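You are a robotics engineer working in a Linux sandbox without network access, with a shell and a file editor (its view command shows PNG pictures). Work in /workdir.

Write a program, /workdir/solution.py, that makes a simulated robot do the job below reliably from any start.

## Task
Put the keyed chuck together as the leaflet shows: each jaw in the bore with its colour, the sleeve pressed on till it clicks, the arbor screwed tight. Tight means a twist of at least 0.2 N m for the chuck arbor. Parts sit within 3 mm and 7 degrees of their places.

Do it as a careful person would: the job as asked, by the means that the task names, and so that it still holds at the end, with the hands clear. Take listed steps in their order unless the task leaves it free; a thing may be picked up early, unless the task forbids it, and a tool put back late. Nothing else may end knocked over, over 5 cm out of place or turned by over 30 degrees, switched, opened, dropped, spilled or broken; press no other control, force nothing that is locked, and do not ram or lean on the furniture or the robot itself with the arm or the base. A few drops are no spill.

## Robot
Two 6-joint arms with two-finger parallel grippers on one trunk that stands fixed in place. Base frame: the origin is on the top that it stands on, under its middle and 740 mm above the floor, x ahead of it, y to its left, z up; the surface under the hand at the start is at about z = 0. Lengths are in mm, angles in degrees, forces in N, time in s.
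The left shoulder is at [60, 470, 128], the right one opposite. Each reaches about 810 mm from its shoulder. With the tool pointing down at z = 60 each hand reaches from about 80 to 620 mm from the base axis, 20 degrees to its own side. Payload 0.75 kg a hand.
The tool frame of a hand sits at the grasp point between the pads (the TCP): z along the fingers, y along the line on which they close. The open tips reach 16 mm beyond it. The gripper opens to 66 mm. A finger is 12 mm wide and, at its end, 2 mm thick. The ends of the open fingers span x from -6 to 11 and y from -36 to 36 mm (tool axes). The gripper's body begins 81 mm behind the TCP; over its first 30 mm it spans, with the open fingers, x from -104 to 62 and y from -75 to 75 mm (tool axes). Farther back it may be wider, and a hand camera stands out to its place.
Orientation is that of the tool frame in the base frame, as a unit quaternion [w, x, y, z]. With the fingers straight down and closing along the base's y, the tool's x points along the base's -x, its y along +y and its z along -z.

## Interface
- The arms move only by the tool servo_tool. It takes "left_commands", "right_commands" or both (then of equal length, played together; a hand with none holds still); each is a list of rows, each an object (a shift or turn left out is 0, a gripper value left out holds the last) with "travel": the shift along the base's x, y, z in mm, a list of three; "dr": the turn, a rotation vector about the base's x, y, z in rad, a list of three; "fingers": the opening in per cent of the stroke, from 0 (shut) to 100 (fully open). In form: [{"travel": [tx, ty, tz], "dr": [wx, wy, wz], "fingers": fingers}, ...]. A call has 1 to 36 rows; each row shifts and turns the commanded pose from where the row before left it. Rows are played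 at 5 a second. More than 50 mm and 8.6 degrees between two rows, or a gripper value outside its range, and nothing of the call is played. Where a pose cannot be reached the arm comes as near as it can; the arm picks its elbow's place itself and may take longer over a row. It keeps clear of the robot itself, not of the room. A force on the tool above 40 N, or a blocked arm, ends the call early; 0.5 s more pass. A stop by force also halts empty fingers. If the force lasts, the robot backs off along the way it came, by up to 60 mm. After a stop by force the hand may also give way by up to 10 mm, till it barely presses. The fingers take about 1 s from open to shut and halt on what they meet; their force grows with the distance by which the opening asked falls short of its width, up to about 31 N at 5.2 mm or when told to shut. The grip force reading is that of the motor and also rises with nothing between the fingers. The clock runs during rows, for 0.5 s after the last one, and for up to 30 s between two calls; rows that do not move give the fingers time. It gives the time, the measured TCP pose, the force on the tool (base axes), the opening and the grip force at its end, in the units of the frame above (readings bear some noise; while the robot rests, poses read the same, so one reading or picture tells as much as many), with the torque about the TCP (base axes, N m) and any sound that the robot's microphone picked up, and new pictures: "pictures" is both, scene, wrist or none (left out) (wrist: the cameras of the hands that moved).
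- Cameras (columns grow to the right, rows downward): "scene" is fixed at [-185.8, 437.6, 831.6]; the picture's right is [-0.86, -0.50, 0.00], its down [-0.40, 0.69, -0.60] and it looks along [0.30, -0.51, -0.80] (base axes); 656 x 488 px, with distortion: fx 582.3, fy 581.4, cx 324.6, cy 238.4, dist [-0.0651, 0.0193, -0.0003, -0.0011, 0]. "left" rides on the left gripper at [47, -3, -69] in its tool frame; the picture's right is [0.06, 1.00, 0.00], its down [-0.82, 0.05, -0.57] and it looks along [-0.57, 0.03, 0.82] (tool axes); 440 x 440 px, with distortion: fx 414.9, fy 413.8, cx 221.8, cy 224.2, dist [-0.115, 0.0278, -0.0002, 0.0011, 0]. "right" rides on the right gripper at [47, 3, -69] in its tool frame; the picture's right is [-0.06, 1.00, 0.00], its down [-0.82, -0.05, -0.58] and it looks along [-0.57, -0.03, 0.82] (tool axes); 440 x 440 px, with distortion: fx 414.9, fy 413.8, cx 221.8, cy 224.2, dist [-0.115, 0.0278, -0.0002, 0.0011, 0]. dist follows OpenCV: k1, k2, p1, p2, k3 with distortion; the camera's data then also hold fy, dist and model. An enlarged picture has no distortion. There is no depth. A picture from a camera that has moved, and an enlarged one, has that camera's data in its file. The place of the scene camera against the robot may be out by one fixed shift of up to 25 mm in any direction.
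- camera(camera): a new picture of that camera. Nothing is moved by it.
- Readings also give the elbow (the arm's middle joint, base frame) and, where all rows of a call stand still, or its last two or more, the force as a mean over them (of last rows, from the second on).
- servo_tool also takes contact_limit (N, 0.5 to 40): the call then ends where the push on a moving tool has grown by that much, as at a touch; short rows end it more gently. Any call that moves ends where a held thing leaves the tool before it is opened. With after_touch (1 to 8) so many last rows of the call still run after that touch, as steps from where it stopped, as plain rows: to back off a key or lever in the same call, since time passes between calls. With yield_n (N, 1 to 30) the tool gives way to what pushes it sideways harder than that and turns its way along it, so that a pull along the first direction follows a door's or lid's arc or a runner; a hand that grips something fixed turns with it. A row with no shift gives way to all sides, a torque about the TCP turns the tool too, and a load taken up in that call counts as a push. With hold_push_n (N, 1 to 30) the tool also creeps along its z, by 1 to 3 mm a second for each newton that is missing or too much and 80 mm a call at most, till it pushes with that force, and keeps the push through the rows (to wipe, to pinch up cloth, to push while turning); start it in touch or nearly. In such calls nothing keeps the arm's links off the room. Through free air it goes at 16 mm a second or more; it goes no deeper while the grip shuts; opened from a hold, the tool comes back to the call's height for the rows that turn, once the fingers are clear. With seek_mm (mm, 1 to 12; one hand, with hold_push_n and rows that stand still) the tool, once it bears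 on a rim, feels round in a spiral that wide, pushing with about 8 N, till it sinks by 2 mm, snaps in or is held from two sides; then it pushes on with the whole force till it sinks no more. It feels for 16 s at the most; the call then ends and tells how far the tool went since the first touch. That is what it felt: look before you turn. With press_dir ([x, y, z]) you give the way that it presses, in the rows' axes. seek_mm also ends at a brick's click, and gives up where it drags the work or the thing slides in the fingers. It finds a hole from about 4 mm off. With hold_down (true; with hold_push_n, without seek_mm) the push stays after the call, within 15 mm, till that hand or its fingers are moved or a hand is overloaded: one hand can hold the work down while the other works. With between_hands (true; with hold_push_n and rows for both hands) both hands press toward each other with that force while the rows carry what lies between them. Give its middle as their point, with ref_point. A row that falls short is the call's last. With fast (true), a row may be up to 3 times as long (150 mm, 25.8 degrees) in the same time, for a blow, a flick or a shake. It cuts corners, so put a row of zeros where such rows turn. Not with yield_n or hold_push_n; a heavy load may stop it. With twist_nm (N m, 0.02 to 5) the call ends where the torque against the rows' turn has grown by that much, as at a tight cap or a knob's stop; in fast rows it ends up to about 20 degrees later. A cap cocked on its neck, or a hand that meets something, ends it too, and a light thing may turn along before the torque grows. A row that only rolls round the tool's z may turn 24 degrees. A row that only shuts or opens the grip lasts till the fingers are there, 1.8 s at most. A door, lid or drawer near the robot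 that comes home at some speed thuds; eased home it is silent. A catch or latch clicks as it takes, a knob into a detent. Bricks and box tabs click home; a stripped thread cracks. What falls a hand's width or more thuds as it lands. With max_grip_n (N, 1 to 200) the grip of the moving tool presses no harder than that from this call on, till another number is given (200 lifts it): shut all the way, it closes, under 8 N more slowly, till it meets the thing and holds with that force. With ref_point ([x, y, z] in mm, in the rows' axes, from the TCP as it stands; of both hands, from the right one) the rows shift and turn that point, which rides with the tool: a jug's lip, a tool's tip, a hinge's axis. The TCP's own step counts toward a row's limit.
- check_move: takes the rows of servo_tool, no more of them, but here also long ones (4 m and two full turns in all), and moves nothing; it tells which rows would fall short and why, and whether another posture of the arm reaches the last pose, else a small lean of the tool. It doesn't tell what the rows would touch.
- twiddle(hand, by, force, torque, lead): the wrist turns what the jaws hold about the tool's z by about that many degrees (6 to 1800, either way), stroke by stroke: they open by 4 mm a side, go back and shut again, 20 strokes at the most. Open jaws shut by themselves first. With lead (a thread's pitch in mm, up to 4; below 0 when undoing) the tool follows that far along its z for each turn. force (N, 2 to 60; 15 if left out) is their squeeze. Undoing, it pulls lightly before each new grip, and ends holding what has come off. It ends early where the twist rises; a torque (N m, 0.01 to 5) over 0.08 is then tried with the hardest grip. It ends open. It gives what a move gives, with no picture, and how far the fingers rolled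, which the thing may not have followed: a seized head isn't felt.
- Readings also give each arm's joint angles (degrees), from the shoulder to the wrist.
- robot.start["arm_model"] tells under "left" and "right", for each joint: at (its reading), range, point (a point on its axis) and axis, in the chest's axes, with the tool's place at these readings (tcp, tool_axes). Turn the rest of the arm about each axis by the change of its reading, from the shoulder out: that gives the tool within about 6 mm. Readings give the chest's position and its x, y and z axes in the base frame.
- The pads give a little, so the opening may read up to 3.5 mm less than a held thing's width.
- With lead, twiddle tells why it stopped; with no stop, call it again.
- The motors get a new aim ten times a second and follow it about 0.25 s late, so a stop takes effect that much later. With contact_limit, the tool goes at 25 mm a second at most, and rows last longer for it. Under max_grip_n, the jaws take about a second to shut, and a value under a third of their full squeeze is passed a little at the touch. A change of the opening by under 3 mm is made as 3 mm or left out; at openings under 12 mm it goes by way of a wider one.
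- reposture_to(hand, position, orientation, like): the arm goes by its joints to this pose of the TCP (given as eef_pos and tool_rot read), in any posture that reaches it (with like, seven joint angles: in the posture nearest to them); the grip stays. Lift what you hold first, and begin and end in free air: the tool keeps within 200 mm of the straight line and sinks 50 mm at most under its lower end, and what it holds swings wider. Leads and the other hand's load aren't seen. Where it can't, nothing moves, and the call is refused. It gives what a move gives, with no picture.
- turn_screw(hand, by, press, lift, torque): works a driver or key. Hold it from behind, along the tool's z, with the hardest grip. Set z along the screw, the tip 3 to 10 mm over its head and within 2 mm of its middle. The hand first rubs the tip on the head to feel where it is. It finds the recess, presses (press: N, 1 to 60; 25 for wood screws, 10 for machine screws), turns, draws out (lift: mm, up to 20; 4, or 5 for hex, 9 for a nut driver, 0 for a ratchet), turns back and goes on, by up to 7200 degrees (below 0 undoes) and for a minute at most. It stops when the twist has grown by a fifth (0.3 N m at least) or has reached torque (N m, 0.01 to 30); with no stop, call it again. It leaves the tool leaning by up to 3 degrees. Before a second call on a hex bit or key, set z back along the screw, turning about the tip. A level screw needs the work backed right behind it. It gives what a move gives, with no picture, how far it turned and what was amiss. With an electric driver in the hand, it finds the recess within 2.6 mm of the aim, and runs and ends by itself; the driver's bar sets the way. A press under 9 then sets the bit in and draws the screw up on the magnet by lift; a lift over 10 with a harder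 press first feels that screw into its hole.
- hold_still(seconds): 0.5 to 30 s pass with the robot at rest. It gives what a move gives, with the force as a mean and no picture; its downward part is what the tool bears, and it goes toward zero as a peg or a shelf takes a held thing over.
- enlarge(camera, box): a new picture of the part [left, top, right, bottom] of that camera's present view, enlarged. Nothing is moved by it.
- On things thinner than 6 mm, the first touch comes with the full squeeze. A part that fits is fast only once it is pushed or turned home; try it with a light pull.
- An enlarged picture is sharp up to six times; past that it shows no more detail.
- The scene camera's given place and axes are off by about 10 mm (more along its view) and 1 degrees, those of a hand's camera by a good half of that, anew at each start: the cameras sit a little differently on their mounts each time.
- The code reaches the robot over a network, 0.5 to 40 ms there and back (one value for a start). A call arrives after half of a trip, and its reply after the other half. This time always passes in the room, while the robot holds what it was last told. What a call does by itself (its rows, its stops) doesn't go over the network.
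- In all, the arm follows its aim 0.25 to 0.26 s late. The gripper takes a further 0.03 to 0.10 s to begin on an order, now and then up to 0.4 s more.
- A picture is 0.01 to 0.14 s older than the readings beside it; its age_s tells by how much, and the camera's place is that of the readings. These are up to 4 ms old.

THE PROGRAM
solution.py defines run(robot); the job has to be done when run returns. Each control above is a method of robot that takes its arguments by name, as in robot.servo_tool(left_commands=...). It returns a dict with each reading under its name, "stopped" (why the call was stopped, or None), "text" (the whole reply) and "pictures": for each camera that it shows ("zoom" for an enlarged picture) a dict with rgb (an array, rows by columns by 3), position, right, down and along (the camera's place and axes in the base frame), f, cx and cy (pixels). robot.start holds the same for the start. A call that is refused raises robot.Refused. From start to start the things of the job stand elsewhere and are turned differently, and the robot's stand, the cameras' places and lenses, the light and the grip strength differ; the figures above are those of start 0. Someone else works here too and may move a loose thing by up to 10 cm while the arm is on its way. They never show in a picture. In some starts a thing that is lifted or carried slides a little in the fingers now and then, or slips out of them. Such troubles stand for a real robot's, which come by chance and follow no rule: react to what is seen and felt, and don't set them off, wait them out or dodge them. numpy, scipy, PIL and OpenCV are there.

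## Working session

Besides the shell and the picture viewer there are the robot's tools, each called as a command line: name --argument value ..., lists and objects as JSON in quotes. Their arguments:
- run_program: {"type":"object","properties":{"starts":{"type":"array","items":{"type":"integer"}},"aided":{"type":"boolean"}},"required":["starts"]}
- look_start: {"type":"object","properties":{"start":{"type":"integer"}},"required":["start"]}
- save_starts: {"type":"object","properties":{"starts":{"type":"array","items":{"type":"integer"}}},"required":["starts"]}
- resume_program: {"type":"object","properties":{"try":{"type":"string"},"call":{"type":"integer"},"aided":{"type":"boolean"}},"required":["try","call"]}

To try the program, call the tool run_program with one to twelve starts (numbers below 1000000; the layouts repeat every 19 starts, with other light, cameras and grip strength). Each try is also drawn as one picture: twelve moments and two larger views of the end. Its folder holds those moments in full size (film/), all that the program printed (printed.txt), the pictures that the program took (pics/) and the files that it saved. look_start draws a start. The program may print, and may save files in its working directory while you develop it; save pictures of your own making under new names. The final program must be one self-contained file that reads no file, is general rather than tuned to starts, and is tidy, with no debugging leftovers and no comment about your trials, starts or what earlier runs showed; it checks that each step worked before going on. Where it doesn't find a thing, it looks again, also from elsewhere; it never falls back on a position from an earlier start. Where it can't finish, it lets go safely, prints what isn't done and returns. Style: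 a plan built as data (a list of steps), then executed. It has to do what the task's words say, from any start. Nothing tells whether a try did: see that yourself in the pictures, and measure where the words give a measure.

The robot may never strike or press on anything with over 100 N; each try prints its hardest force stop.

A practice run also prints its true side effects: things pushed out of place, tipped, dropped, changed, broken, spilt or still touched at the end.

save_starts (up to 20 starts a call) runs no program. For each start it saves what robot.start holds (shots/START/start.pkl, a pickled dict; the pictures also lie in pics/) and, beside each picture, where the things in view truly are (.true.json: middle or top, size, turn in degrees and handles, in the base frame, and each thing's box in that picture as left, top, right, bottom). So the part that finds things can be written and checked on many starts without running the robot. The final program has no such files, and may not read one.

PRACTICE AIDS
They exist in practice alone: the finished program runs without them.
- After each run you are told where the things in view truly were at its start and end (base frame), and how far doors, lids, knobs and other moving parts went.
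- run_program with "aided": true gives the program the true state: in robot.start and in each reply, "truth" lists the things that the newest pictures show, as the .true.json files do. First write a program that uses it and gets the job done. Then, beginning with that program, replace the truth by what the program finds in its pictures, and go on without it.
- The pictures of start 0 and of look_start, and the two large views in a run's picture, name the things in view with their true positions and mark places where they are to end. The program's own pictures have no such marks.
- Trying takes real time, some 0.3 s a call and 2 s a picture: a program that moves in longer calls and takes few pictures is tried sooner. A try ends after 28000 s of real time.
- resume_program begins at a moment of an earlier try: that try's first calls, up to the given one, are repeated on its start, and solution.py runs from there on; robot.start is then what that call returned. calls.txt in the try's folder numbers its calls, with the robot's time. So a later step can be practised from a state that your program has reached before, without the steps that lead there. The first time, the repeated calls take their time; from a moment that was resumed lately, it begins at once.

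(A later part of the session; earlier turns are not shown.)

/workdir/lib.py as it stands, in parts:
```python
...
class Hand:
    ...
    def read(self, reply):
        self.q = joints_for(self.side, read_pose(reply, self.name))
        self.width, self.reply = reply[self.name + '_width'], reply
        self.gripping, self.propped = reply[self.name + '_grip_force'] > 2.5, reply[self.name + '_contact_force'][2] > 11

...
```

```bash
cd /workdir; grep -n -B16 -A3 "TROUBLE" runs/072_start141/out.txt | cut -c1-200; grep -n -B14 -A14 "TROUBLE the first" runs/072_start137/out.txt | cut -c1-200; grep -h "end real" runs/072*/out.txt
```

```text
235-[183 448s] set_down left  cpu170
236-[185 451s]    fit fit_hold HALF v[68] sh0.61 p0.68 n78 d[-0.2  0.2  0. ] r[ 0.1 -0.5  1. ]
237-[187 455s]    settle [ 1.4 -1.9  2.1] -> [ 0.3 -0.5  0.6] 0.4deg in 2
238-[190 460s]    slide_in True [-1.4  2.4 -1. ] 0.3deg
239-[190 460s] let_go left cpu172
240-[192 463s] locate first nut half cpu172
241-[197 470s]    fit check_board JAW_BOARD v[69, 70] sh0.81 p0.50 n153 d[0.4 1.2 0.2] r[-0.   0.   0.3]
242-[197 470s]    found HALF 0.31 [131. 234.  15.] t8;
243-[197 470s]    found HALF 0.37 [148. 232.  14.] t0; 0.30 [131. 234.  15.] t174;
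244-[197 470s]    found HALF 0.37 [148. 232.  14.] t0; 0.30 [130. 235.  14.] t180;
245-[197 470s]    fit identify HALF v[69, 70] sh0.29 p0.64 n265 d[-0.2 -0.5  0.3] r[-5.6  2.5 -0.5]
246-[197 470s]    MOVE 7.1 left [158.4 238.5  28.3] lean22@48 y138 w 49 rest None from [158.2 238.2   9. ] t0@-87 x-132
247-[197 470s] pick left first nut half   cpu183
248-[200 485s]    fit pick HALF v[71] sh0.69 p0.89 n174 d[ 0.1 -0.1 -0.5] r[-0.5 -0.  -0.3]
249-[203 490s]    settle [ 2.7 -2.   2.2] -> [0.1 0.  2.6] 0.3deg in 2
250-[205 492s]    settle [-3.3 -0.3 -5.3] -> [-2.7 -0.4 -5.6] 0.9deg in 1
251:[207 495s] TROUBLE the fingers did not close properly on the first nut half
252-[207 495s] recover  cpu183
253-[209 497s] STEP first nut half real754
254-[209 497s] CHECKPOINT 209
222-[203 455s]    ASTRAY blue jaw 1.65 1.84 [ 7.1 -1.7 29.7] t14@-38 x-30 true
223-[203 455s] STEP first nut half real719
224-[203 455s] CHECKPOINT 203
225-[203 455s] install  cpu171
226-[203 455s]    nut yaw 0.00
227-[203 455s] fetch first nut half cpu171
228-[203 455s] locate first nut half cpu171
229-[207 464s]    fit check_board JAW_BOARD v[78, 79] sh0.94 p0.50 n81 d[ 0.   0.1 -0. ] r[ 0.  -0.   0.2]
230-[207 464s]    found HALF 0.67 [104. 149.  13.] t1;
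231-[207 464s]    found HALF 0.67 [104. 149.  13.] t1;
232-[207 464s]    fit identify HALF v[78, 79] sh0.60 p0.67 n256 d[-0.1 -0.  -1.4] r[1.2 0.3 0.1]
233-[207 464s]    MOVE 7.1 left [109.3 162.7  27.7] lean30@68 y158 w 49 rest None from [108.5 160.8   9. ] t0@-97 x-112
234-[207 464s] pick left first nut half   cpu177
235-[210 474s]    fit pick HALF v[80] sh0.07 p0.02 n174 d[-0.4 -1.9  0.5] r[ 0.  -0.1 -0.1]
236:[210 474s] TROUBLE the first nut half is no longer where it was
237-[210 474s] recover  cpu178
238-[212 476s] STEP first nut half real744
239-[212 476s] CHECKPOINT 212
240-[212 476s] install  cpu179
241-[212 476s]    nut yaw 0.00
242-[212 476s] fetch first nut half cpu179
243-[212 476s] locate first nut half cpu179
244-[216 484s]    fit check_board JAW_BOARD v[81, 82] sh0.94 p0.50 n88 d[-0.2  0.2 -0.4] r[-0.  -0.   0.2]
245-[216 484s]    found HALF 0.13 [120. 167.  15.] t4;
246-[216 484s]    found HALF 0.18 [119. 165.  16.] t169; 0.11 [112. 157.  21.] t94;
247-[216 484s]    found HALF 0.15 [119. 167.  14.] t0; 0.09 [109. 149.  14.] t160;
248-[216 484s]    fit identify HALF v[81, 82] sh0.25 p0.25 n314 d[ 0.4  1.6 -3. ] r[ 0.6  0.1 -0.8]
249-[216 484s] scan left    cpu190
250-[240 523s]    fit check_board JAW_BOARD v[83, 84, 85, 86, 87, 88, 89, 90, 91, 92, 93, 94] sh0.77 p0.50 n1380 d[-0.4  0.4 -0.3] r[ 0.  -0.   0.2]
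[634 1415s] end real 1578.69 cpu 328.55
[536 1254s] end real 1444.52 cpu 317.05
[568 1332s] end real 1428.79 cpu 285.47
[729 1727s] end real 1815.35 cpu 502.81
[517 1191s] end real 1445.15 cpu 319.67
[498 1158s] end real 1251.40 cpu 243.64
[618 1452s] end real 1638.97 cpu 375.72
[578 1334s] end real 1503.53 cpu 323.53
```

```bash
cd /workdir; cat build.py; cat src/a_base.py; cat src/b_shapes.py; awk 'length>130' src/*.py | wc -l; awk 'length>140' src/*.py | wc -l;  awk 'length>120' src/*.py | wc -l; which pyflakes black ruff pycodestyle; python -c "import pyflakes" 
```

```text
import glob,sys
src=''.join(open(f).read() for f in sorted(glob.glob('/workdir/src/[a-z]_*.py')))
open('/workdir/lib.py','w').write(src)
if len(sys.argv)>1: open('/workdir/solution.py','w').write(src)
"""Assembles the keyed chuck: jaws, split nut halves, sleeve, back ring and arbor.

Poses are 4 x 4 matrices, lengths are in mm and angles in degrees unless a name says otherwise.
"""
import collections
import contextlib
import copy
import functools
import itertools
import re

import cv2
import numpy as np
from scipy import ndimage
from scipy.optimize import least_squares
from scipy.spatial.transform import Rotation

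# ---------------------------------------------------------------- rigid motions

X, Y, Z = np.eye(3)
inv = np.linalg.inv
norm = np.linalg.norm


def unit(v):
    return v / (norm(v, axis=-1, keepdims=True) + 1e-12)


def rotation(vector):
    """Rotation matrix of a rotation vector in rad."""
    return cv2.Rodrigues(np.array(vector, float))[0]


def rotvec(matrix):
    return Rotation.from_matrix(matrix[:3, :3]).as_rotvec()


def frame(rot=np.eye(3), at=(0, 0, 0)):
    pose = np.eye(4)
    pose[:3, :3], pose[:3, 3] = rot, at
    return pose


def shift(*offset):
    return frame(at=np.ravel(offset))


def turn(axis, degrees, about=(0, 0, 0)):
    rot = rotation(np.radians(degrees) * np.asarray(axis))
    return frame(rot, about - rot @ about)


def motion(step):
    """The pose of a small step: rotation vector in rad, then shift."""
    return frame(rotation(step[:3]), step[3:6])


def step_of(pose):
    return np.r_[rotvec(pose), pose[:3, 3]]


def apply(pose, points):
    return np.asarray(points, float) @ pose[:3, :3].T + pose[:3, 3]


def angle(a, b):
    return np.degrees(np.arccos(np.clip(np.dot(unit(a), unit(b)), -1, 1)))


def heading(v):
    return np.degrees(np.arctan2(v[1], v[0]))


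def wrap(degrees, period=360):
    return (degrees + period / 2) % period - period / 2


def align(a, b):
    """The smallest turn that takes direction a to direction b."""
    axis = np.cross(a, b)
    return turn(unit(axis) if norm(axis) > 1e-9 else unit(np.cross(a, (1, 2, 3))), angle(a, b))


def blend(a, b, share):
    return frame(rotation(share * rotvec(b @ inv(a))) @ a[:3, :3], a[:3, 3] + share * (b[:3, 3] - a[:3, 3]))


def gap(a, b):
    """Distance and angle between two poses."""
    return norm(a[:3, 3] - b[:3, 3]), np.degrees(norm(rotvec(a @ inv(b))))


def alike(a, b, distance, degrees):
    return gap(a, b)[0] < distance and gap(a, b)[1] < degrees


# ---------------------------------------------------------------- shapes
# An edge is a row of six numbers: a point and the direction of the edge there.


def circle(radius, z, centre=(0, 0), span=360, pitch=2.2):
    count = max(12, int(np.radians(span) * radius / pitch))
    a = np.radians((np.arange(count) + .5) / count * span - span / 2)
    return np.c_[centre[0] + radius * np.cos(a), centre[1] + radius * np.sin(a), 0 * a + z, -np.sin(a), np.cos(a), 0 * a]


def line(a, b, pitch=2.2):
    a, b = np.array(a, float), np.array(b, float)
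    count = max(2, int(norm(b - a) / pitch))
    return np.c_[a + (np.arange(count)[:, None] + .5) / count * (b - a), np.tile(unit(b - a), (count, 1))]


def polygon(corners, pitch=2.2):
    return np.vstack([line(corners[i - 1], corners[i], pitch) for i in range(len(corners))])


def rectangle(x0, x1, y0, y1, z, pitch=2.2):
    return polygon([(x0, y0, z), (x1, y0, z), (x1, y1, z), (x0, y1, z)], pitch)


def lattice(*ranges):
    return np.stack(np.meshgrid(*ranges, indexing='ij'), -1).reshape(-1, len(ranges))


def rings(*spots, span=360, pitch=3):
    """Points on circles given as (radius, z)."""
    return np.vstack([circle(r, z, span=span, pitch=pitch)[:, :3] for r, z in spots])


def placed(pose, edges):
    return np.c_[apply(pose, edges[:, :3]), edges[:, 3:] @ pose[:3, :3].T]


class Lathe:
    """A solid turned about z from a closed (radius, z) profile; with `cut`, only its part at x > cut."""

    def __init__(self, profile, cut=None):
        self.profile, self.cut = np.array(profile, float), cut
        self.low = np.array([0, self.profile[:, 1].min()]) - 12
        mask = np.zeros(np.int32((self.profile.max(0) + 12 - self.low) * 10)[::-1], np.uint8)
        for side in (1, -1):
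            cv2.fillPoly(mask, [np.int32(np.round((self.profile * (side, 1) - self.low) * 10))], 1)
        self.field = (cv2.distanceTransform(1 - mask, cv2.DIST_L2, 5) - cv2.distanceTransform(mask, cv2.DIST_L2, 5)) / 10

    def distance(self, p):
        r, z = (np.hypot(p[..., 0], p[..., 1]) - self.low[0]) * 10 + .5, (p[..., 2] - self.low[1]) * 10 + .5
        i, j = np.clip(z, 0, len(self.field) - 1), np.minimum(r, self.field.shape[1] - 1)
        d, beyond = self.field[i.astype(int), j.astype(int)], np.hypot(z - i, r - j) / 10
        d = np.where(beyond > 0, np.maximum(d, beyond + 12), d)
        return d if self.cut is None else np.maximum(d, self.cut - p[..., 0])

    def points(self):
        rim = np.vstack([line((*a, 0), (*b, 0), 4)[:, :2] for a, b in zip(self.profile, np.roll(self.profile, 1, 0)) if a[0] + b[0]])
        spots = [spot for spot in np.r_[self.profile, rim[::2]] if spot[0] > 0]
        return rings(*spots, span=360 if self.cut is None else 184, pitch=4)


class Block:
    def __init__(self, x0, x1, y0, y1, z0, z1):
        self.low, self.high = np.array([x0, y0, z0], float), np.array([x1, y1, z1], float)

    def distance(self, p):
        d = np.maximum(self.low - p, p - self.high)
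        return norm(np.maximum(d, 0), axis=-1) + np.minimum(d.max(-1), 0)

    def points(self, pitch=18):
        points = lattice(*(np.linspace(a, b, 2 + int((b - a) / pitch)) for a, b in zip(self.low, self.high)))
        return points[self.distance(points) > -.01]


class Wedge:
    """A convex solid from faces given as (outward normal, point)."""

    def __init__(self, faces):
        self.normals = unit(np.array([normal for normal, _ in faces], float))
        self.levels = (self.normals * [point for _, point in faces]).sum(1)

    def distance(self, p):
        return (p @ self.normals.T - self.levels).max(-1)


class Shape:
    """Edges to be matched in pictures, round walls that give outlines, and solids that hide and collide.

    `skin` lists points by their paint; `grain` holds edges that are there in kind but not in a known place.
    """

    def __init__(self, curves, walls, solids, middle, reach, skin=None, grain=()):
        self.curves, self.grain = np.vstack([np.zeros((0, 6)), *curves]), np.vstack([np.zeros((0, 6)), *grain])
        self.walls, self.solids, self.skin = walls, solids, skin or {}
        self.middle, self.reach = np.array(middle, float), reach
        self.round = isinstance(solids[0], Lathe) and solids[0].cut is None and len(solids) == 1

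    def points(self):
        return np.vstack([solid.points() for solid in self.solids])

    def distance(self, points):
        return np.min([solid.distance(points) for solid in self.solids], axis=0)

    def edges(self, eye):
        found = [self.curves]
        for r0, z0, r1, z1 in self.walls:
            facing = (r0 + (r1 - r0) / (z1 - z0) * (eye[2] - z0)) / (np.hypot(*eye[:2]) + 1e-9)
            for side in (1, -1) if abs(facing) < 1 else ():
                a = np.arctan2(eye[1], eye[0]) + side * np.arccos(facing)
                c, s = np.cos(a), np.sin(a)
                if self.solids[0].cut is None or c > .03:
                    found.append(line((r0 * c, r0 * s, z0), (r1 * c, r1 * s, z1), 1.4))
        return np.vstack(found)

    def hides(self, points, eye):
        """Which of the points (own frame) cannot be seen from the eye."""
        way = unit(eye - points)
        along = ((self.middle - points) * way).sum(1)
        half = np.sqrt(np.maximum(self.reach ** 2 - norm(self.middle - points, axis=1) ** 2 + along ** 2, 0))
        t, end = np.maximum(along - half, .4), np.minimum(along + half, norm(eye - points, axis=1))
        hidden = np.zeros(len(points), bool)
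        live = np.flatnonzero((half > 0) & (t < end))
        while len(live):
            d = self.distance(points[live] + way[live] * t[live, None])
            hidden[live[d < -.25]] = True
            t[live] += np.maximum(d + .25, np.clip(t[live] / 25, .5, 2))
            live = live[(d >= -.25) & (t[live] < end[live])]
        return hidden


# The chuck body's frame: the origin on the table under its axis, the red bore towards +y.
STAND_TOP, FLANGE, COLLAR, SHOULDER, SPIGOT = 19.85, 56.8, 62.0, 95.85, 100.5
BORE_RADIUS, BORE_LEAN, DOT_RADIUS = 13.65, 13.5, 39.1
PITCH = 1
BORES = {'red': 90, 'yellow': 210, 'blue': 330}


def body_shape():
    curves = [rectangle(-54, 54, -49.1, 49.1, STAND_TOP, 4), circle(24.35, COLLAR), circle(27.45, FLANGE), circle(27.45, 54.1, pitch=4),
              circle(11.93, SHOULDER), circle(7.86, SPIGOT, pitch=1.6), circle(5.1, SPIGOT, pitch=1.2)]
    skin = {}
    for colour, azimuth in BORES.items():
        marks = [circle(5.5, STAND_TOP, (DOT_RADIUS, 0), pitch=1.2), rectangle(19.8, 24.2, -3.2, 3.2, COLLAR, 1.2),
                 circle(4.96, COLLAR, (BORE_RADIUS, 0))]
        curves += [placed(turn(Z, azimuth), mark) for mark in marks]
        skin[colour] = apply(turn(Z, azimuth), rings((3, STAND_TOP)) + X * DOT_RADIUS)
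    profile = [(0, 19), (24.9, 19), (24.9, 45), (19.6, 45), (19.6, 54.1), (27.45, 54.1), (27.45, FLANGE), (24.35, FLANGE),
               (24.35, COLLAR), (7.6, COLLAR), (11.93, 79.6), (11.93, SHOULDER), (7.86, SHOULDER), (7.86, SPIGOT), (0, SPIGOT)]
    walls = [(11.93, 79.6, 11.93, SHOULDER), (7.6, COLLAR, 11.93, 79.6), (24.9, STAND_TOP, 24.9, 45)]
    solids = [Lathe(profile), Block(-54, 54, -49.1, 49.1, -10, STAND_TOP), Block(-4, 4, -33, -24, 27, 36)]
    return Shape(curves, walls, solids, (0, 0, 25), 80, skin)


def jaw_shape(colour):
    curves = [circle(4.62, 54, pitch=.9), circle(4.62, 39, pitch=1.1), circle(4.7, 23.8, pitch=1.4), circle(4.6, 8, pitch=1.4)]
    walls = [(4.62, 38.7, 4.62, 54), (4.55, 9, 4.55, 38.7), (1.8, 1, 4.5, 8)]
    solid = Lathe([(0, 0), (1.5, 0), (4.5, 8), (4.5, 54), (0, 54)])
    skin = {colour: rings((2, 54), (4.5, 51), (4.5, 47), (4.5, 42)), 'grey': rings((4.5, 34), (4.5, 28))}
    return Shape(curves, walls, [solid], (0, 0, 27), 28, skin)


NUT_PROFILE, NUT_SPAN = [(19.4, 0), (24.5, 0), (24.5, 8.3), (23.6, 10), (21.9, 10)], 176.8


def half_shape():
    curves = [circle(r, z, span=NUT_SPAN, pitch=pitch) for (r, z), pitch in zip(NUT_PROFILE, (1.8, 1.8, 2.5, 3.5, 1.8))]
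    curves += [placed(turn(Z, side * NUT_SPAN / 2), polygon([(r, 0, z) for r, z in NUT_PROFILE], 1)) for side in (1, -1)]
    skin = {'yellow': rings((22.7, 10), (22, 0), (24.5, 4), (20.6, 4.8), span=170, pitch=4)}
    return Shape(curves, [(24.5, 0, 24.5, 8.3)], [Lathe(NUT_PROFILE, .6)], (12.5, 0, 5), 28, skin)


def sleeve_shape():
    curves = [circle(27.2, 37.9, pitch=3), circle(26.25, 39, pitch=3), circle(12.4, 39, pitch=1.5), circle(27.2, 0, pitch=6),
              circle(26.1, 0, pitch=1.2), circle(12.7, 36, pitch=1.5)]
    solid = Lathe([(26.1, 0), (27.3, 0), (27.3, 37.9), (26.25, 39), (12.4, 39), (12.4, 36), (26.1, 36)])
    skin = {'grey': rings((16, 39), (23, 39), pitch=8), 'dark': rings((27.3, 12), (27.3, 26), pitch=10)}
    return Shape(curves, [(27.4, 5, 27.4, 37)], [solid], (0, 0, 19.5), 34, skin)


def ring_shape():
    curves = [circle(16, 4.6, pitch=1.5), circle(16, .4, pitch=1.5), circle(9.1, 5), circle(8.3, 4.2), circle(9.1, 0), circle(8.3, .8)]
    solid = Lathe([(9.1, 0), (15.6, 0), (16, .4), (16, 4.6), (15.6, 5), (9.1, 5), (8.3, 4.2), (8.3, .8)])
    return Shape(curves, [(16, .4, 16, 4.6)], [solid], (0, 0, 2.5), 17, {'yellow': rings((12.5, 5), (12.5, 0), (16, 2.5), pitch=4)})


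def arbor_shape():
    curves = [circle(13, 14, pitch=1.6), circle(13, 30, pitch=1.6), circle(5.2, 66, pitch=1.3), circle(6, 65.2, pitch=1.3),
              circle(4.3, 0, pitch=1.6), circle(6, 30)]
    walls = [(4.8, 1, 4.8, 14), (13, 14, 13, 30), (6, 30, 6, 65.2)]
    solid = Lathe([(0, 0), (4, 0), (4.8, 1), (4.8, 14), (13, 14), (13, 30), (6, 30), (6, 65.2), (5.2, 66), (0, 66)])
    grain = [line(point, point + 12 * Z, 3) for point in rings((13, 16), pitch=4)]
    skin = {'grey': rings((13, 18), (13, 26), (6, 40), (6, 58), (9.5, 30), pitch=6)}
    return Shape(curves, walls, [solid], (0, 0, 33), 35, skin, grain)


def board_shape(fitting, holes, peg=()):
    x0, x1, y0, y1, _, top = fitting
    curves = [rectangle(-95, 95, -95, 87, 9, 6), rectangle(-95, 95, 87, 95, 25, 6), rectangle(x0, x1, y0, y1, top, 4)]
    solids = [Block(-95, 95, -95, 95, -20, 9), Block(-95, 95, 87, 95, 0, 25), Block(*fitting), *peg]
    return Shape(curves + [circle(5.2, top, hole) for hole in holes], [], solids, (0, 0, 9), 140)


def leaflet_shape():
    foot, knee = np.array([(-210, -96, 0), (210, -96, 0)]), 60 * np.array([0, .577, 1])
    solid = Wedge([((0, -1, .577), foot[0]), (-X, -255 * X), (X, 255 * X), (Z, 265 * Z), (Y, 97 * Y), (-Z, foot[0])])
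    return Shape([line(*foot, 5), *(line(end, end + knee, 5) for end in foot)], [], [solid], (0, -96, 0), 400)


def finger_corners(width, depth, side):
    """The four corners of a finger's cross-section at a depth behind its tip."""
    inner, outer = width / 2 + .07 * depth, width / 2 + min(.25 + .376 * depth, 24)
    return np.array([(x, side * y, TIP - depth) for x in (-5.2 - .287 * depth, 5.2 + .228 * depth) for y in (inner, outer)])


def fingers_shape(width):
    curves, solids = [], []
    for side in (1, -1):
        near, middle, far = (finger_corners(width, depth, side) for depth in (0, 30, 50))
        curves += [line(near[0], near[2], .8), line(near[0], far[0], 1.5), line(near[3], middle[3], 1.5)]
        solids.append(Wedge([(Z, near[0]), (-Z, -70 * Z), ((-1, 0, .287), near[0] - .3 * X), ((1, 0, .228), near[2] + .3 * X),
                             ((0, -side, -.07), near[0] - .3 * side * Y), ((0, side, .376), near[1] + .8 * side * Y)]))
    return Shape(curves, [], solids, (0, 0, 0), 95)


@functools.cache
def hand_points(width):
    """Points on the fingers, and on the bulk behind them, in the grip's frame."""
    fingers = []
    for side, depth in itertools.product((1, -1), (0, 3, 6, 10, 14, 19, 25, 32, 40, 50, 62, 75)):
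        corners = finger_corners(width, depth, side) + np.outer([0, 1, 0, 1], side * Y) * max(0, 1.5 - depth / 4)
        fingers += [corners[:2] + share * (corners[2:] - corners[:2]) for share in np.linspace(0, 1, 3 + depth // 16)]
    bulk = [Block(-32, 30, -77, 77, -112, -72), Block(30, 66, -14, 14, -95, -62), Block(-110, -32, -30, 30, -150, -98),
            Block(-38, 38, -38, 38, -230, -112)]
    return np.vstack(fingers), np.vstack([block.points(24) for block in bulk])


TIP = 16
BODY, HALF, SLEEVE, RING, ARBOR = body_shape(), half_shape(), sleeve_shape(), ring_shape(), arbor_shape()
LEAFLET = leaflet_shape()
JAW_BOARD = board_shape((-70, 70, 30, 60, 0, 31), [])
SLEEVE_BOARD = board_shape((-5, 25, 30, 60, 0, 25), [(10, 45)], [Block(40, 56, -48, -32, 0, 16.5), Block(43, 53, -45, -35, 0, 22)])
43
6
124which: no pyflakes in (/usr/local/sbin:/usr/local/bin:/usr/sbin:/usr/bin:/sbin:/bin)
which: no black in (/usr/local/sbin:/usr/local/bin:/usr/sbin:/usr/bin:/sbin:/bin)
which: no ruff in (/usr/local/sbin:/usr/local/bin:/usr/sbin:/usr/bin:/sbin:/bin)
which: no pycodestyle in (/usr/local/sbin:/usr/local/bin:/usr/sbin:/usr/bin:/sbin:/bin)
Traceback (most recent call last):
  File "<string>", line 1, in <module>
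    import pyflakes
ModuleNotFoundError: No module named 'pyflakes'
```

```bash
cd /workdir; cat src/c_vision.py; sed -n 80,170p src/d_model.py
```

```text
# ---------------------------------------------------------------- pictures


def sample(image, uv):
    uv = np.asarray(uv, np.float32)
    flat = uv.reshape(-1, uv.shape[-2], 2)
    out = cv2.remap(image, flat[..., 0], flat[..., 1], cv2.INTER_LINEAR, borderMode=cv2.BORDER_REPLICATE)
    return out.reshape(uv.shape[:-1] + image.shape[2:])


def ramp(value, low, high):
    return np.clip((value - low) / (high - low), 0, 1)


def facing(tone, blur):
    """For eight directions, how clearly an edge lies across it within about `blur` pixels."""
    tone = cv2.GaussianBlur(tone, (0, 0), max(.5, blur / 4))
    gx, gy = (cv2.Sobel(tone, -1, *order) / 8 for order in ((1, 0), (0, 1)))
    xx, xy, yy = (gx * gx).sum(2), (gx * gy).sum(2), (gy * gy).sum(2)
    slopes = [np.sqrt(np.abs(xx * c * c + 2 * xy * c * s + yy * s * s))
              for c, s in np.float32([(np.cos(a), np.sin(a)) for a in np.arange(8) * np.pi / 8])]
    disc, maps = cv2.getStructuringElement(cv2.MORPH_ELLIPSE, (2 * int(blur / 2) + 1,) * 2), []
    for k, across in enumerate(slopes):
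        clear = np.clip((across - 1.5 * slopes[k - 4] - .004) / (across + .02), 0, 1)
        maps.append(cv2.GaussianBlur(cv2.dilate(clear, disc), (0, 0), max(.4, blur / 3)))
    return np.array(maps) - .7 * np.mean(maps, 0)


def direction_bins(normal):
    return np.int32(np.round(np.arctan2(normal[..., 1], normal[..., 0]) / (np.pi / 8))) % 8


class View:
    """One picture with its lens, the camera's pose, and the (shape, pose) pairs that the hand puts in front of it."""

    def __init__(self, picture, pose):
        self.rgb, self.pose, self.covers = np.asarray(picture['rgb']), pose, []
        self.size = np.array(self.rgb.shape[1::-1])
        self.focal = np.array([picture['f'], picture.get('fy', picture['f'])])
        self.centre = np.array([picture['cx'], picture['cy']])
        self.dist = np.array(picture.get('dist', [0] * 5), float)
        self.tone = cv2.GaussianBlur(np.log(self.rgb.astype(np.float32) + 25), (0, 0), .7)

    def paints(self):
        """For each paint, how much each pixel looks like it (up to 1; below 0 for a wrong colour)."""
        red, green, blue = self.tone.transpose(2, 0, 1)
        warm, gold = red - green, green - blue
        plain = (np.abs(warm) < .12) & (np.abs(gold + .03) < .14) & (self.rgb.max(2) < 245) & (green > 4.5)
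        warm, gold = (chroma - np.float32(np.median(np.r_[chroma[plain], np.zeros(2000)])) for chroma in (warm, gold))
        hues = {'red': ramp(warm - np.abs(gold), .1, .28), 'yellow': ramp(gold - 1.2 * np.abs(warm - .05), .28, .48),
                'blue': ramp(-warm - gold, .2, .36) * ramp(blue, 4.4, 4.7)}
        return {**{name: 2 * hue - sum(hues.values()) for name, hue in hues.items()},
                'grey': ramp(np.abs(warm + gold - .05), .38, .24), 'dark': ramp(green, 4.9, 4.5)}

    def facing(self):
        return facing(self.tone, 3)

    def finger_edges(self):
        fingers, grip = self.covers[0]
        return self.project(apply(grip, fingers.curves[:, :3]))

    def project(self, points):
        points = (points - self.pose[:3, 3]) @ self.pose[:3, :3]
        x = np.clip(points[..., :2] / np.maximum(points[..., 2:], 1), -1.5, 1.5)
        k1, k2, p1, p2, _ = self.dist
        a, b = x[..., :1], x[..., 1:]
        r2 = a * a + b * b
        x = x * (1 + k1 * r2 + k2 * r2 ** 2) + np.concatenate(
            [2 * p1 * a * b + p2 * (r2 + 2 * a * a), p1 * (r2 + 2 * b * b) + 2 * p2 * a * b], -1)
        return x * self.focal + self.centre

    def ray(self, uv):
        x = cv2.undistortPoints(np.reshape((uv - self.centre) / self.focal, (1, 1, 2)), np.eye(3), self.dist)
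        return self.pose[:3, :3] @ unit(np.r_[x.ravel(), 1])

    def at_height(self, uv, z):
        way = self.ray(uv)
        return self.pose[:3, 3] + way * (z - self.pose[2, 3]) / min(way[2], -.05)

    def blobs(self, paint, least, most):
        count, _, stats, centres = cv2.connectedComponentsWithStats(np.uint8(self.paints[paint] > .5))
        return [centres[k] for k in range(1, count) if least <= stats[k, cv2.CC_STAT_AREA] <= most]

    def holds(self, uv, margin=3):
        return ((uv > margin) & (uv < self.size - 1 - margin)).all(-1)

    def shows(self, points, covers):
        seen = self.holds(self.project(points)) & (points[:, 2] > -3)
        for shape, pose in [*covers, *self.covers]:
            back = inv(pose)
            seen[seen] = ~shape.hides(apply(back, points[seen]), apply(back, self.pose[:3, 3]))
        return seen

    def outline(self, shape, pose, covers=()):
        """The shape's edges that this picture should show; covers are (shape, pose) pairs that may hide it."""
        edges = shape.edges(apply(inv(pose), self.pose[:3, 3]))
        return edges[self.shows(apply(pose, edges[:, :3]), [(shape, pose), *covers])]

    def normals(self, edges, pose):
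        edges = placed(pose, edges)
        uv = self.project(edges[:, :3])
        along = unit(self.project(edges[:, :3] + .01 * edges[:, 3:]) - uv)
        return uv, np.c_[-along[:, 1], along[:, 0]]

    def nearest_edges(self, uv, normal, reach):
        """Offset along each normal to the likeliest edge within reach pixels, and that edge's contrast."""
        steps = np.arange(-reach - 1, reach + 1.01, .5)
        grid = uv[:, None] + normal[:, None] * steps[:, None]
        along = np.c_[normal[:, 1], -normal[:, 0]][:, None]
        tone = sum(sample(self.tone, grid + k * along) for k in (-2, -1, 0, 1, 2)) / 5
        slope = norm(tone[:, 2:] - tone[:, :-2], axis=2)
        a, b, c, steps = slope[:, :-2], slope[:, 1:-1], slope[:, 2:], steps[2:-2]
        merit = np.sqrt(np.minimum(b, .4)) * (b >= a) * (b >= c) * np.exp(-1.5 * (steps / reach) ** 2)
        best = np.arange(len(uv)), merit.argmax(1)
        fine = .25 * (a[best] - c[best]) / np.minimum(a[best] - 2 * b[best] + c[best], -1e-6)
        return steps[best[1]] + np.clip(fine, -.5, .5), b[best] * (merit[best] > 0)

    def pull(self, edges, pose, reach):
        """Normal equations for the step (in the shape's frame) that lays its edges on the picture's."""
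        if len(edges) < 4:
            return np.zeros((6, 6)), np.zeros(6)
        uv, normal = self.normals(edges, pose)
        offset, contrast = self.nearest_edges(uv, normal, reach)
        points = apply(pose, edges[:, :3])
        slope = np.stack([((self.project(points + .01 * axis) - uv) * normal).sum(1) / .01 for axis in pose[:3, :3].T], 1)
        jacobian = np.c_[np.cross(edges[:, :3], slope), slope]
        weight = ramp(contrast, .02, .06) / (1 + (3 * offset / reach) ** 2) / reach ** 2
        return jacobian.T * weight @ jacobian, jacobian.T * weight @ offset

    def slide(self, shape, pose, pixels, covers=(), scales=(1,)):
        """The pose, shifted across and along the view, whose edges fit best."""
        edges, eye = self.outline(shape, pose, covers), self.pose[:3, 3]
        maps = np.pad(self.facing, ((0, 0), (pixels,) * 2, (pixels,) * 2))
        sight, best = apply(pose, shape.middle) - eye, (0, pose)
        for scale in scales:
            trial = shift(sight * (scale - 1)) @ pose
            uv, normal = self.normals(edges, trial)
            inside = self.holds(uv, 0)
            score = np.zeros((2 * pixels + 1,) * 2, np.float32)
            for (u, v), k in zip(np.int32(uv[inside] + .5), direction_bins(normal[inside])):
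                score += maps[k, v:v + 2 * pixels + 1, u:u + 2 * pixels + 1]
            if score.max() > best[0]:
                move = np.array(np.unravel_index(score.argmax(), score.shape))[::-1] - pixels
                way, level = self.ray(self.project(eye + sight) + move), self.pose[:3, 2]
                best = score.max(), shift((way * (sight @ level) / (way @ level) - sight) * scale) @ trial
        return best[1]

    def agreement(self, edges, pose):
        """For each edge, how well the picture shows it just there and in that direction (0 to 1)."""
        if not len(edges):
            return np.zeros(0)
        uv, normal = self.normals(edges, pose)
        offset, contrast = self.nearest_edges(uv, normal, 3)
        there, along = uv + normal * offset[:, None], np.c_[normal[:, 1], -normal[:, 0]]
        across, lengthwise = (norm(sample(self.tone, there + way) - sample(self.tone, there - way), axis=1) for way in (normal, along))
        return ramp(contrast, .02, .05) * np.exp(-(offset / 1.4) ** 2) * ramp(lengthwise / (across + 1e-6), 1, .4)

    def painted(self, shape, pose, covers=()):
        """For each visible point of the skin, how well it has its paint."""
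        marks = [np.zeros(0)]
        for paint, points in shape.skin.items():
            points = apply(pose, points)
            points = points[self.shows(points, [(shape, pose), *covers])]
            if len(points):
                marks.append(sample(self.paints[paint], self.project(points)))
        return np.concatenate(marks)


Match = collections.namedtuple('Match', 'pose share paint count information')


def stiffness(shape, pose, spread, axes=np.eye(3)):
    """The weight matrix of a doubt (degrees, mm; one or three of each, along the axes) about a shape's middle."""
    carry = np.kron(np.eye(2), axes.T @ pose[:3, :3]) @ np.block([[np.eye(3), np.zeros((3, 3))], [np.cross(shape.middle, np.eye(3)), np.eye(3)]])
    return carry.T / np.r_[np.radians(spread[0]) * np.ones(3), spread[1] * np.ones(3)] ** 2 @ carry


def fit(views, shape, pose, spread, covers=(), reaches=(8, 5, 3, 2), axes=np.eye(3), slop=(.15, .5), guess=None):
    """Lays a shape's edges on those of the pictures, each of which may be off by the slop.

    The Match tells the share of the visible edges and of the paint that the pictures bear out.
    """
    prior, tie, believed = stiffness(shape, pose, spread, axes), stiffness(shape, pose, slop), pose
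    pose, own = pose if guess is None else guess, np.zeros((len(views), 6))
    for i, reach in enumerate(reaches):
        if i % 2 == 0:
            outlines = [view.outline(shape, pose, covers) for view in views]
        for _ in range(3):
            terms = [view.pull(edges, pose @ motion(step), reach) for view, edges, step in zip(views, outlines, own)]
            terms = [(h, g + h @ step, inv(h + tie)) for (h, g), step in zip(terms, own)]
            common = np.linalg.solve(prior + sum(tie @ soft @ h for h, _, soft in terms),
                                     sum(tie @ soft @ g for _, g, soft in terms) - prior @ step_of(inv(believed) @ pose))
            pose, own = pose @ motion(common), [soft @ (g - h @ common) for h, g, soft in terms]
    marks = np.concatenate([view.agreement(edges, pose @ motion(step)) for view, edges, step in zip(views, outlines, own)])
    paint = np.concatenate([view.painted(shape, pose @ motion(step), covers) for view, step in zip(views, own)])
    return Match(pose, marks.sum() / (len(marks) + 4), (paint.sum() + .5) / (len(paint) + 1), len(marks), sum(h for h, _, _ in terms))


class Chart:
    """The edges and paints of several pictures from above, drawn level by level on a grid over the table.

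    The edges of `known` things are left out.
    """
    BORDER, LEVEL = 60, 3

    def __init__(self, views, box, cell, known=()):
        self.views, self.cell, self.levels = views, cell, {}
        self.grid = np.stack(np.meshgrid(np.arange(box[0], box[1], cell), np.arange(box[2], box[3], cell)), -1)
        self.clear, self.kept = [], np.ones(self.grid.shape[:2], np.float32)
        for view in views:
            pixels = lattice(*[np.arange(2, view.size[0], 8)] * 2)[:, ::-1]
            far = view.pose[:3, 3] + 150 * unit(np.c_[(pixels - view.centre) / view.focal, np.ones(len(pixels))]) @ view.pose[:3, :3].T
            hidden = np.zeros(len(far), bool)
            for shape, pose in view.covers:
                hidden |= shape.hides(apply(inv(pose), far), apply(inv(pose), view.pose[:3, 3]))
            hidden = cv2.dilate(np.float32(hidden).reshape(int(np.sqrt(len(far))), -1), np.ones((3, 3)))
            clear = cv2.resize(1 - hidden, tuple(view.size))
            for shape, pose in known:
                points = apply(pose, shape.curves[:, :3])
                for top, foot in zip(*(np.int32(view.project(points - drop * Z)) for drop in (0, 9))):
                    cv2.line(clear, tuple(top), tuple(foot), 0, 8)
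            self.clear.append(clear)

    def level(self, index):
        if index not in self.levels:
            points = np.dstack([self.grid, np.full(self.grid.shape[:2], index * self.LEVEL)])
            total, count = 0, 0
            for view, clear in zip(self.views, self.clear):
                uv = view.project(points)
                seen = sample(clear, uv) * view.holds(uv)
                maps = [*facing(sample(view.tone, uv), 2), *(sample(paint, uv) for paint in view.paints.values())]
                total, count = total + np.array(maps) * seen, count + seen
            self.levels[index] = np.pad(np.float32(total / (count + .25)) * self.kept, ((0, 0), (self.BORDER,) * 2, (self.BORDER,) * 2))
        return self.levels[index]

    def forget(self, points):
        """Blanks the chart around some points."""
        for u, v in np.int32((points[:, :2] - self.grid[0, 0]) / self.cell):
            cv2.circle(self.kept, (int(u), int(v)), int(6 / self.cell), 0, -1)
        for level in self.levels.values():
            level *= np.pad(self.kept, self.BORDER)

    def score(self, shape, pose):
        """How well the shape fits at each cell, with its middle there and its turn and height as in the pose."""
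        pose = shift(*-apply(pose, shape.middle)[:2], 0) @ pose
        eye, (rows, columns) = apply(inv(pose), 350 * Z), self.grid.shape[:2]
        edges = np.vstack([shape.edges(eye), shape.grain])
        edges = placed(pose, edges[~shape.hides(edges[:, :3], eye)])
        edges = edges[np.abs(edges[:, 5]) < .85]
        edges = edges[::1 + len(edges) // 110]
        bins = direction_bins(np.c_[-edges[:, 4], edges[:, 3]])
        weights = (np.abs(wrap(bins[:, None] - bins, 8)) < 1.5).sum(1) ** -.7
        layers = [(edges[:, :3], bins, weights / weights.sum() * len(edges) / (len(edges) + 15))]
        for paint, points in shape.skin.items():
            points = apply(pose, points[~shape.hides(points, eye)])
            weight = (.15 if paint in ('grey', 'dark') else .5) / (len(points) + 1)
            layers.append((points, itertools.repeat(8 + list(self.views[0].paints).index(paint)), itertools.repeat(weight)))
        score = np.zeros((rows, columns), np.float32)
        for points, channels, weights in layers:
            for (u, v, k), channel, weight in zip(np.int32(np.round(points / (self.cell, self.cell, self.LEVEL))), channels, weights):
                score += float(weight) * self.level(k)[channel, self.BORDER + v:, self.BORDER + u:][:rows, :columns]
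        return score

    def peaks(self, shape, groups, places, each, allowed=True):
        """The best places for a shape that may lie in any of the poses, shifted over the table.

        For each place, it lists one pose from each of the groups that fit best there.
        """
        scores = [np.array([self.score(shape, pose) * allowed for pose in poses], np.float16) for poses in groups]
        best, found = np.max([score.max(0) for score in scores], 0), []
        while len(found) < places and best.max() > 0:
            distance, guesses = norm(self.grid - self.grid.reshape(-1, 2)[best.argmax()], axis=2), []
            for poses, score in zip(groups, scores):
                near = score[:, distance < 14]
                k, cell = np.unravel_index(near.argmax(), near.shape)
                guesses.append((near.max(), shift(*self.grid[distance < 14][cell] - apply(poses[k], shape.middle)[:2], 0) @ poses[k]))
            found.append([pose for _, pose in sorted(guesses, key=lambda guess: -guess[0])[:each]])
            best[distance < 24] = 0
        return found
        causes = self.causes(q)
        tool, frames, axes = chain(self.side, q + (causes * self.errors[:3]).sum(0))
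        camera = tool @ self.lens()
        if not slopes:
            return self.base() @ camera
        joints, slide = twists(camera, axes, frames[:, :3, 3]), np.r_[np.zeros((3, 3)), camera[:3, :3].T]
        return self.base() @ camera, np.hstack(
            [*(joints * cause for cause in causes), twists(camera, np.eye(3), shoulder(self.side)), slide, np.diag(self.SCALE)])

    def readings(self, camera, exact=True):
        """The joint readings that put the camera at a pose; for a stack of poses, to within half a degree."""
        true = joints_for(self.side, inv(self.base()) @ camera @ inv(self.lens()))
        q = true - self.errors[0] - self.errors[1] * np.radians(true - self.MIDDLE)
        return true - (self.causes(q) * self.errors[:3]).sum(0) if exact else q


Sighting = collections.namedtuple('Sighting', 'hand q place seen weight')


class Calibration:
    """Fits both arms' models, and the places of things that stand flat on the table, to all sightings of them."""
    JITTER = np.r_[[np.radians(.12)] * 3, .3, .3, .3]

    def __init__(self, models):
        self.models, self.places, self.sightings, self.doubt = models, [], [], None

    def new_place(self, pose):
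        self.places.append(np.array([*pose[:2, 3], heading(pose[:3, 0])]))
        return len(self.places) - 1

    def pose(self, place):
        x, y, yaw = self.places[place]
        return shift(x, y, 0) @ turn(Z, yaw)

    def sighting(self, view, match, place):
        seen = inv(view.pose) @ match.pose
        rot, at = seen[:3, :3], seen[:3, 3]
        carry = np.block([[rot, np.zeros((3, 3))], [np.cross(at, rot.T).T, rot]])
        doubt = carry @ inv(match.information / 6 + np.diag([10, 10, 10, 1e-3, 1e-3, 1e-3])) @ carry.T + np.diag(self.JITTER ** 2)
        return Sighting(view.hand.name, view.q, place, seen, np.linalg.cholesky(inv(doubt)).T)

    def misfit(self, sighting):
        """A sighting's weighted error, its slopes, and the numbers of the state that they belong to."""
        camera, slopes = self.models[sighting.hand].camera(sighting.q, True)
        pose = self.pose(sighting.place)
        moves = np.c_[np.r_[np.zeros((3, 2)), camera[:2, :3].T], twists(camera, Z[None], pose[:3, 3])]
        index = np.r_[30 * list(self.models).index(sighting.hand) + np.arange(30), 60 + 3 * sighting.place + np.arange(3)]
        return sighting.weight @ step_of(inv(camera) @ pose @ inv(sighting.seen)), sighting.weight @ np.c_[-slopes, moves], index

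    def surprise(self, sighting):
        """By how many standard deviations a new sighting differs from what is expected."""
        error, slopes, index = self.misfit(sighting)
        return np.sqrt(error @ np.linalg.solve(slopes @ self.doubt[np.ix_(index, index)] @ slopes.T + np.eye(6), error))

    def strain(self, hand):
        """How far, in standard deviations all told, an arm's model and its sightings are from what is to be expected."""
        misfits = [self.misfit(sighting)[0] for sighting in self.sightings if sighting.hand == hand]
        return norm(np.concatenate([self.models[hand].errors.ravel() / ArmModel.SPREAD, *misfits]))

    def add(self, sighting):
        self.sightings.append(sighting)
        self.solve()

    def weed(self, place):
        """Forgets those sightings of a place that disagree with all else."""
        self.sightings = [sighting for sighting in self.sightings if sighting.place != place or norm(self.misfit(sighting)[0]) < 3.5]
        self.solve()

    def solve(self):
        hands = list(self.models)
        for _ in range(3):
            state = np.concatenate([self.models[hand].errors.ravel() for hand in hands] + self.places)
            prior = np.r_[np.tile(ArmModel.SPREAD, 2) ** -2., np.zeros(3 * len(self.places))]
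            normal, push = np.diag(prior + 1e-6), -prior * state
            for sighting in self.sightings:
                error, slopes, index = self.misfit(sighting)
                trust = 1 / np.sqrt(1 + error @ error / 16)
                normal[np.ix_(index, index)] += trust * slopes.T @ slopes
                push[index] -= trust * slopes.T @ error
            self.doubt = inv(normal)
            state = state + self.doubt @ push
            for i, hand in enumerate(hands):
                self.models[hand].errors = state[30 * i:30 * i + 30].reshape(5, 6)
            self.places = list(state[60:].reshape(-1, 3))
```

```bash
cd /workdir; cp -r src tmp/src_072; cat > unused.py <<'E'
import ast,re,collections
s=open('lib.py').read();t=ast.parse(s)
names=collections.Counter(re.findall(r'[A-Za-z_]\w*',s))
for n in ast.walk(t):
    if isinstance(n,(ast.FunctionDef,ast.ClassDef)) and names[n.name]<2: print('unused def',n.name)
    if isinstance(n,ast.alias) and names[n.asname or n.name]<2: print('unused import',n.name)
    if isinstance(n,ast.Name) and isinstance(n.ctx,ast.Store) and names[n.id]<2: print('unused var',n.id,n.lineno)
    if isinstance(n,ast.Attribute) and isinstance(n.ctx,ast.Store) and names[n.attr]<2: print('unused attr',n.attr,n.lineno)
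    if isinstance(n,ast.FunctionDef):
        loads={m.id for m in ast.walk(n) if isinstance(m,ast.Name) and isinstance(m.ctx,ast.Load)}
        for m in ast.walk(n):
            if isinstance(m,ast.Name) and isinstance(m.ctx,ast.Store) and m.id not in loads and m.id!='_': print('unused local',n.name,m.id,m.lineno)
        for a in n.args.args:
            if a.arg not in loads and a.arg!='self': print('unused arg',n.name,a.arg)
print([ (n.name,n.end_lineno-n.lineno) for n in ast.walk(t) if isinstance(n,(ast.FunctionDef,ast.ClassDef)) and not ast.get_docstring(n) and n.end_lineno-n.lineno>5])
E
python unused.py; awk 'length>120 {print FILENAME":"FNR": "length}' src/*.py | awk '{print $2}' | sort -n | uniq -c | tr '\n' ' '
```

```text
unused import least_squares
unused local forget level 583
unused local forget level 584
[('Block', 10), ('body_shape', 13), ('arbor_shape', 7), ('fingers_shape', 7), ('jaw_grasps', 6), ('half_grasps', 10), ('make_parts', 15), ('Job', 679), ('run', 7), ('__init__', 6), ('edges', 9), ('__init__', 6), ('project', 8), ('__init__', 16), ('level', 10), ('camera', 8), ('solve', 15), ('view_in', 6), ('look_at', 7)]
     13 121       8 122       9 123      11 124       7 125       9 126       6 127       5 128       4 129       9 130       4 131       4 132       4 133       5 134       6 135       5 136       5 137       2 138       2 140       1 141       2 144       1 145       1 146       1 148 
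```

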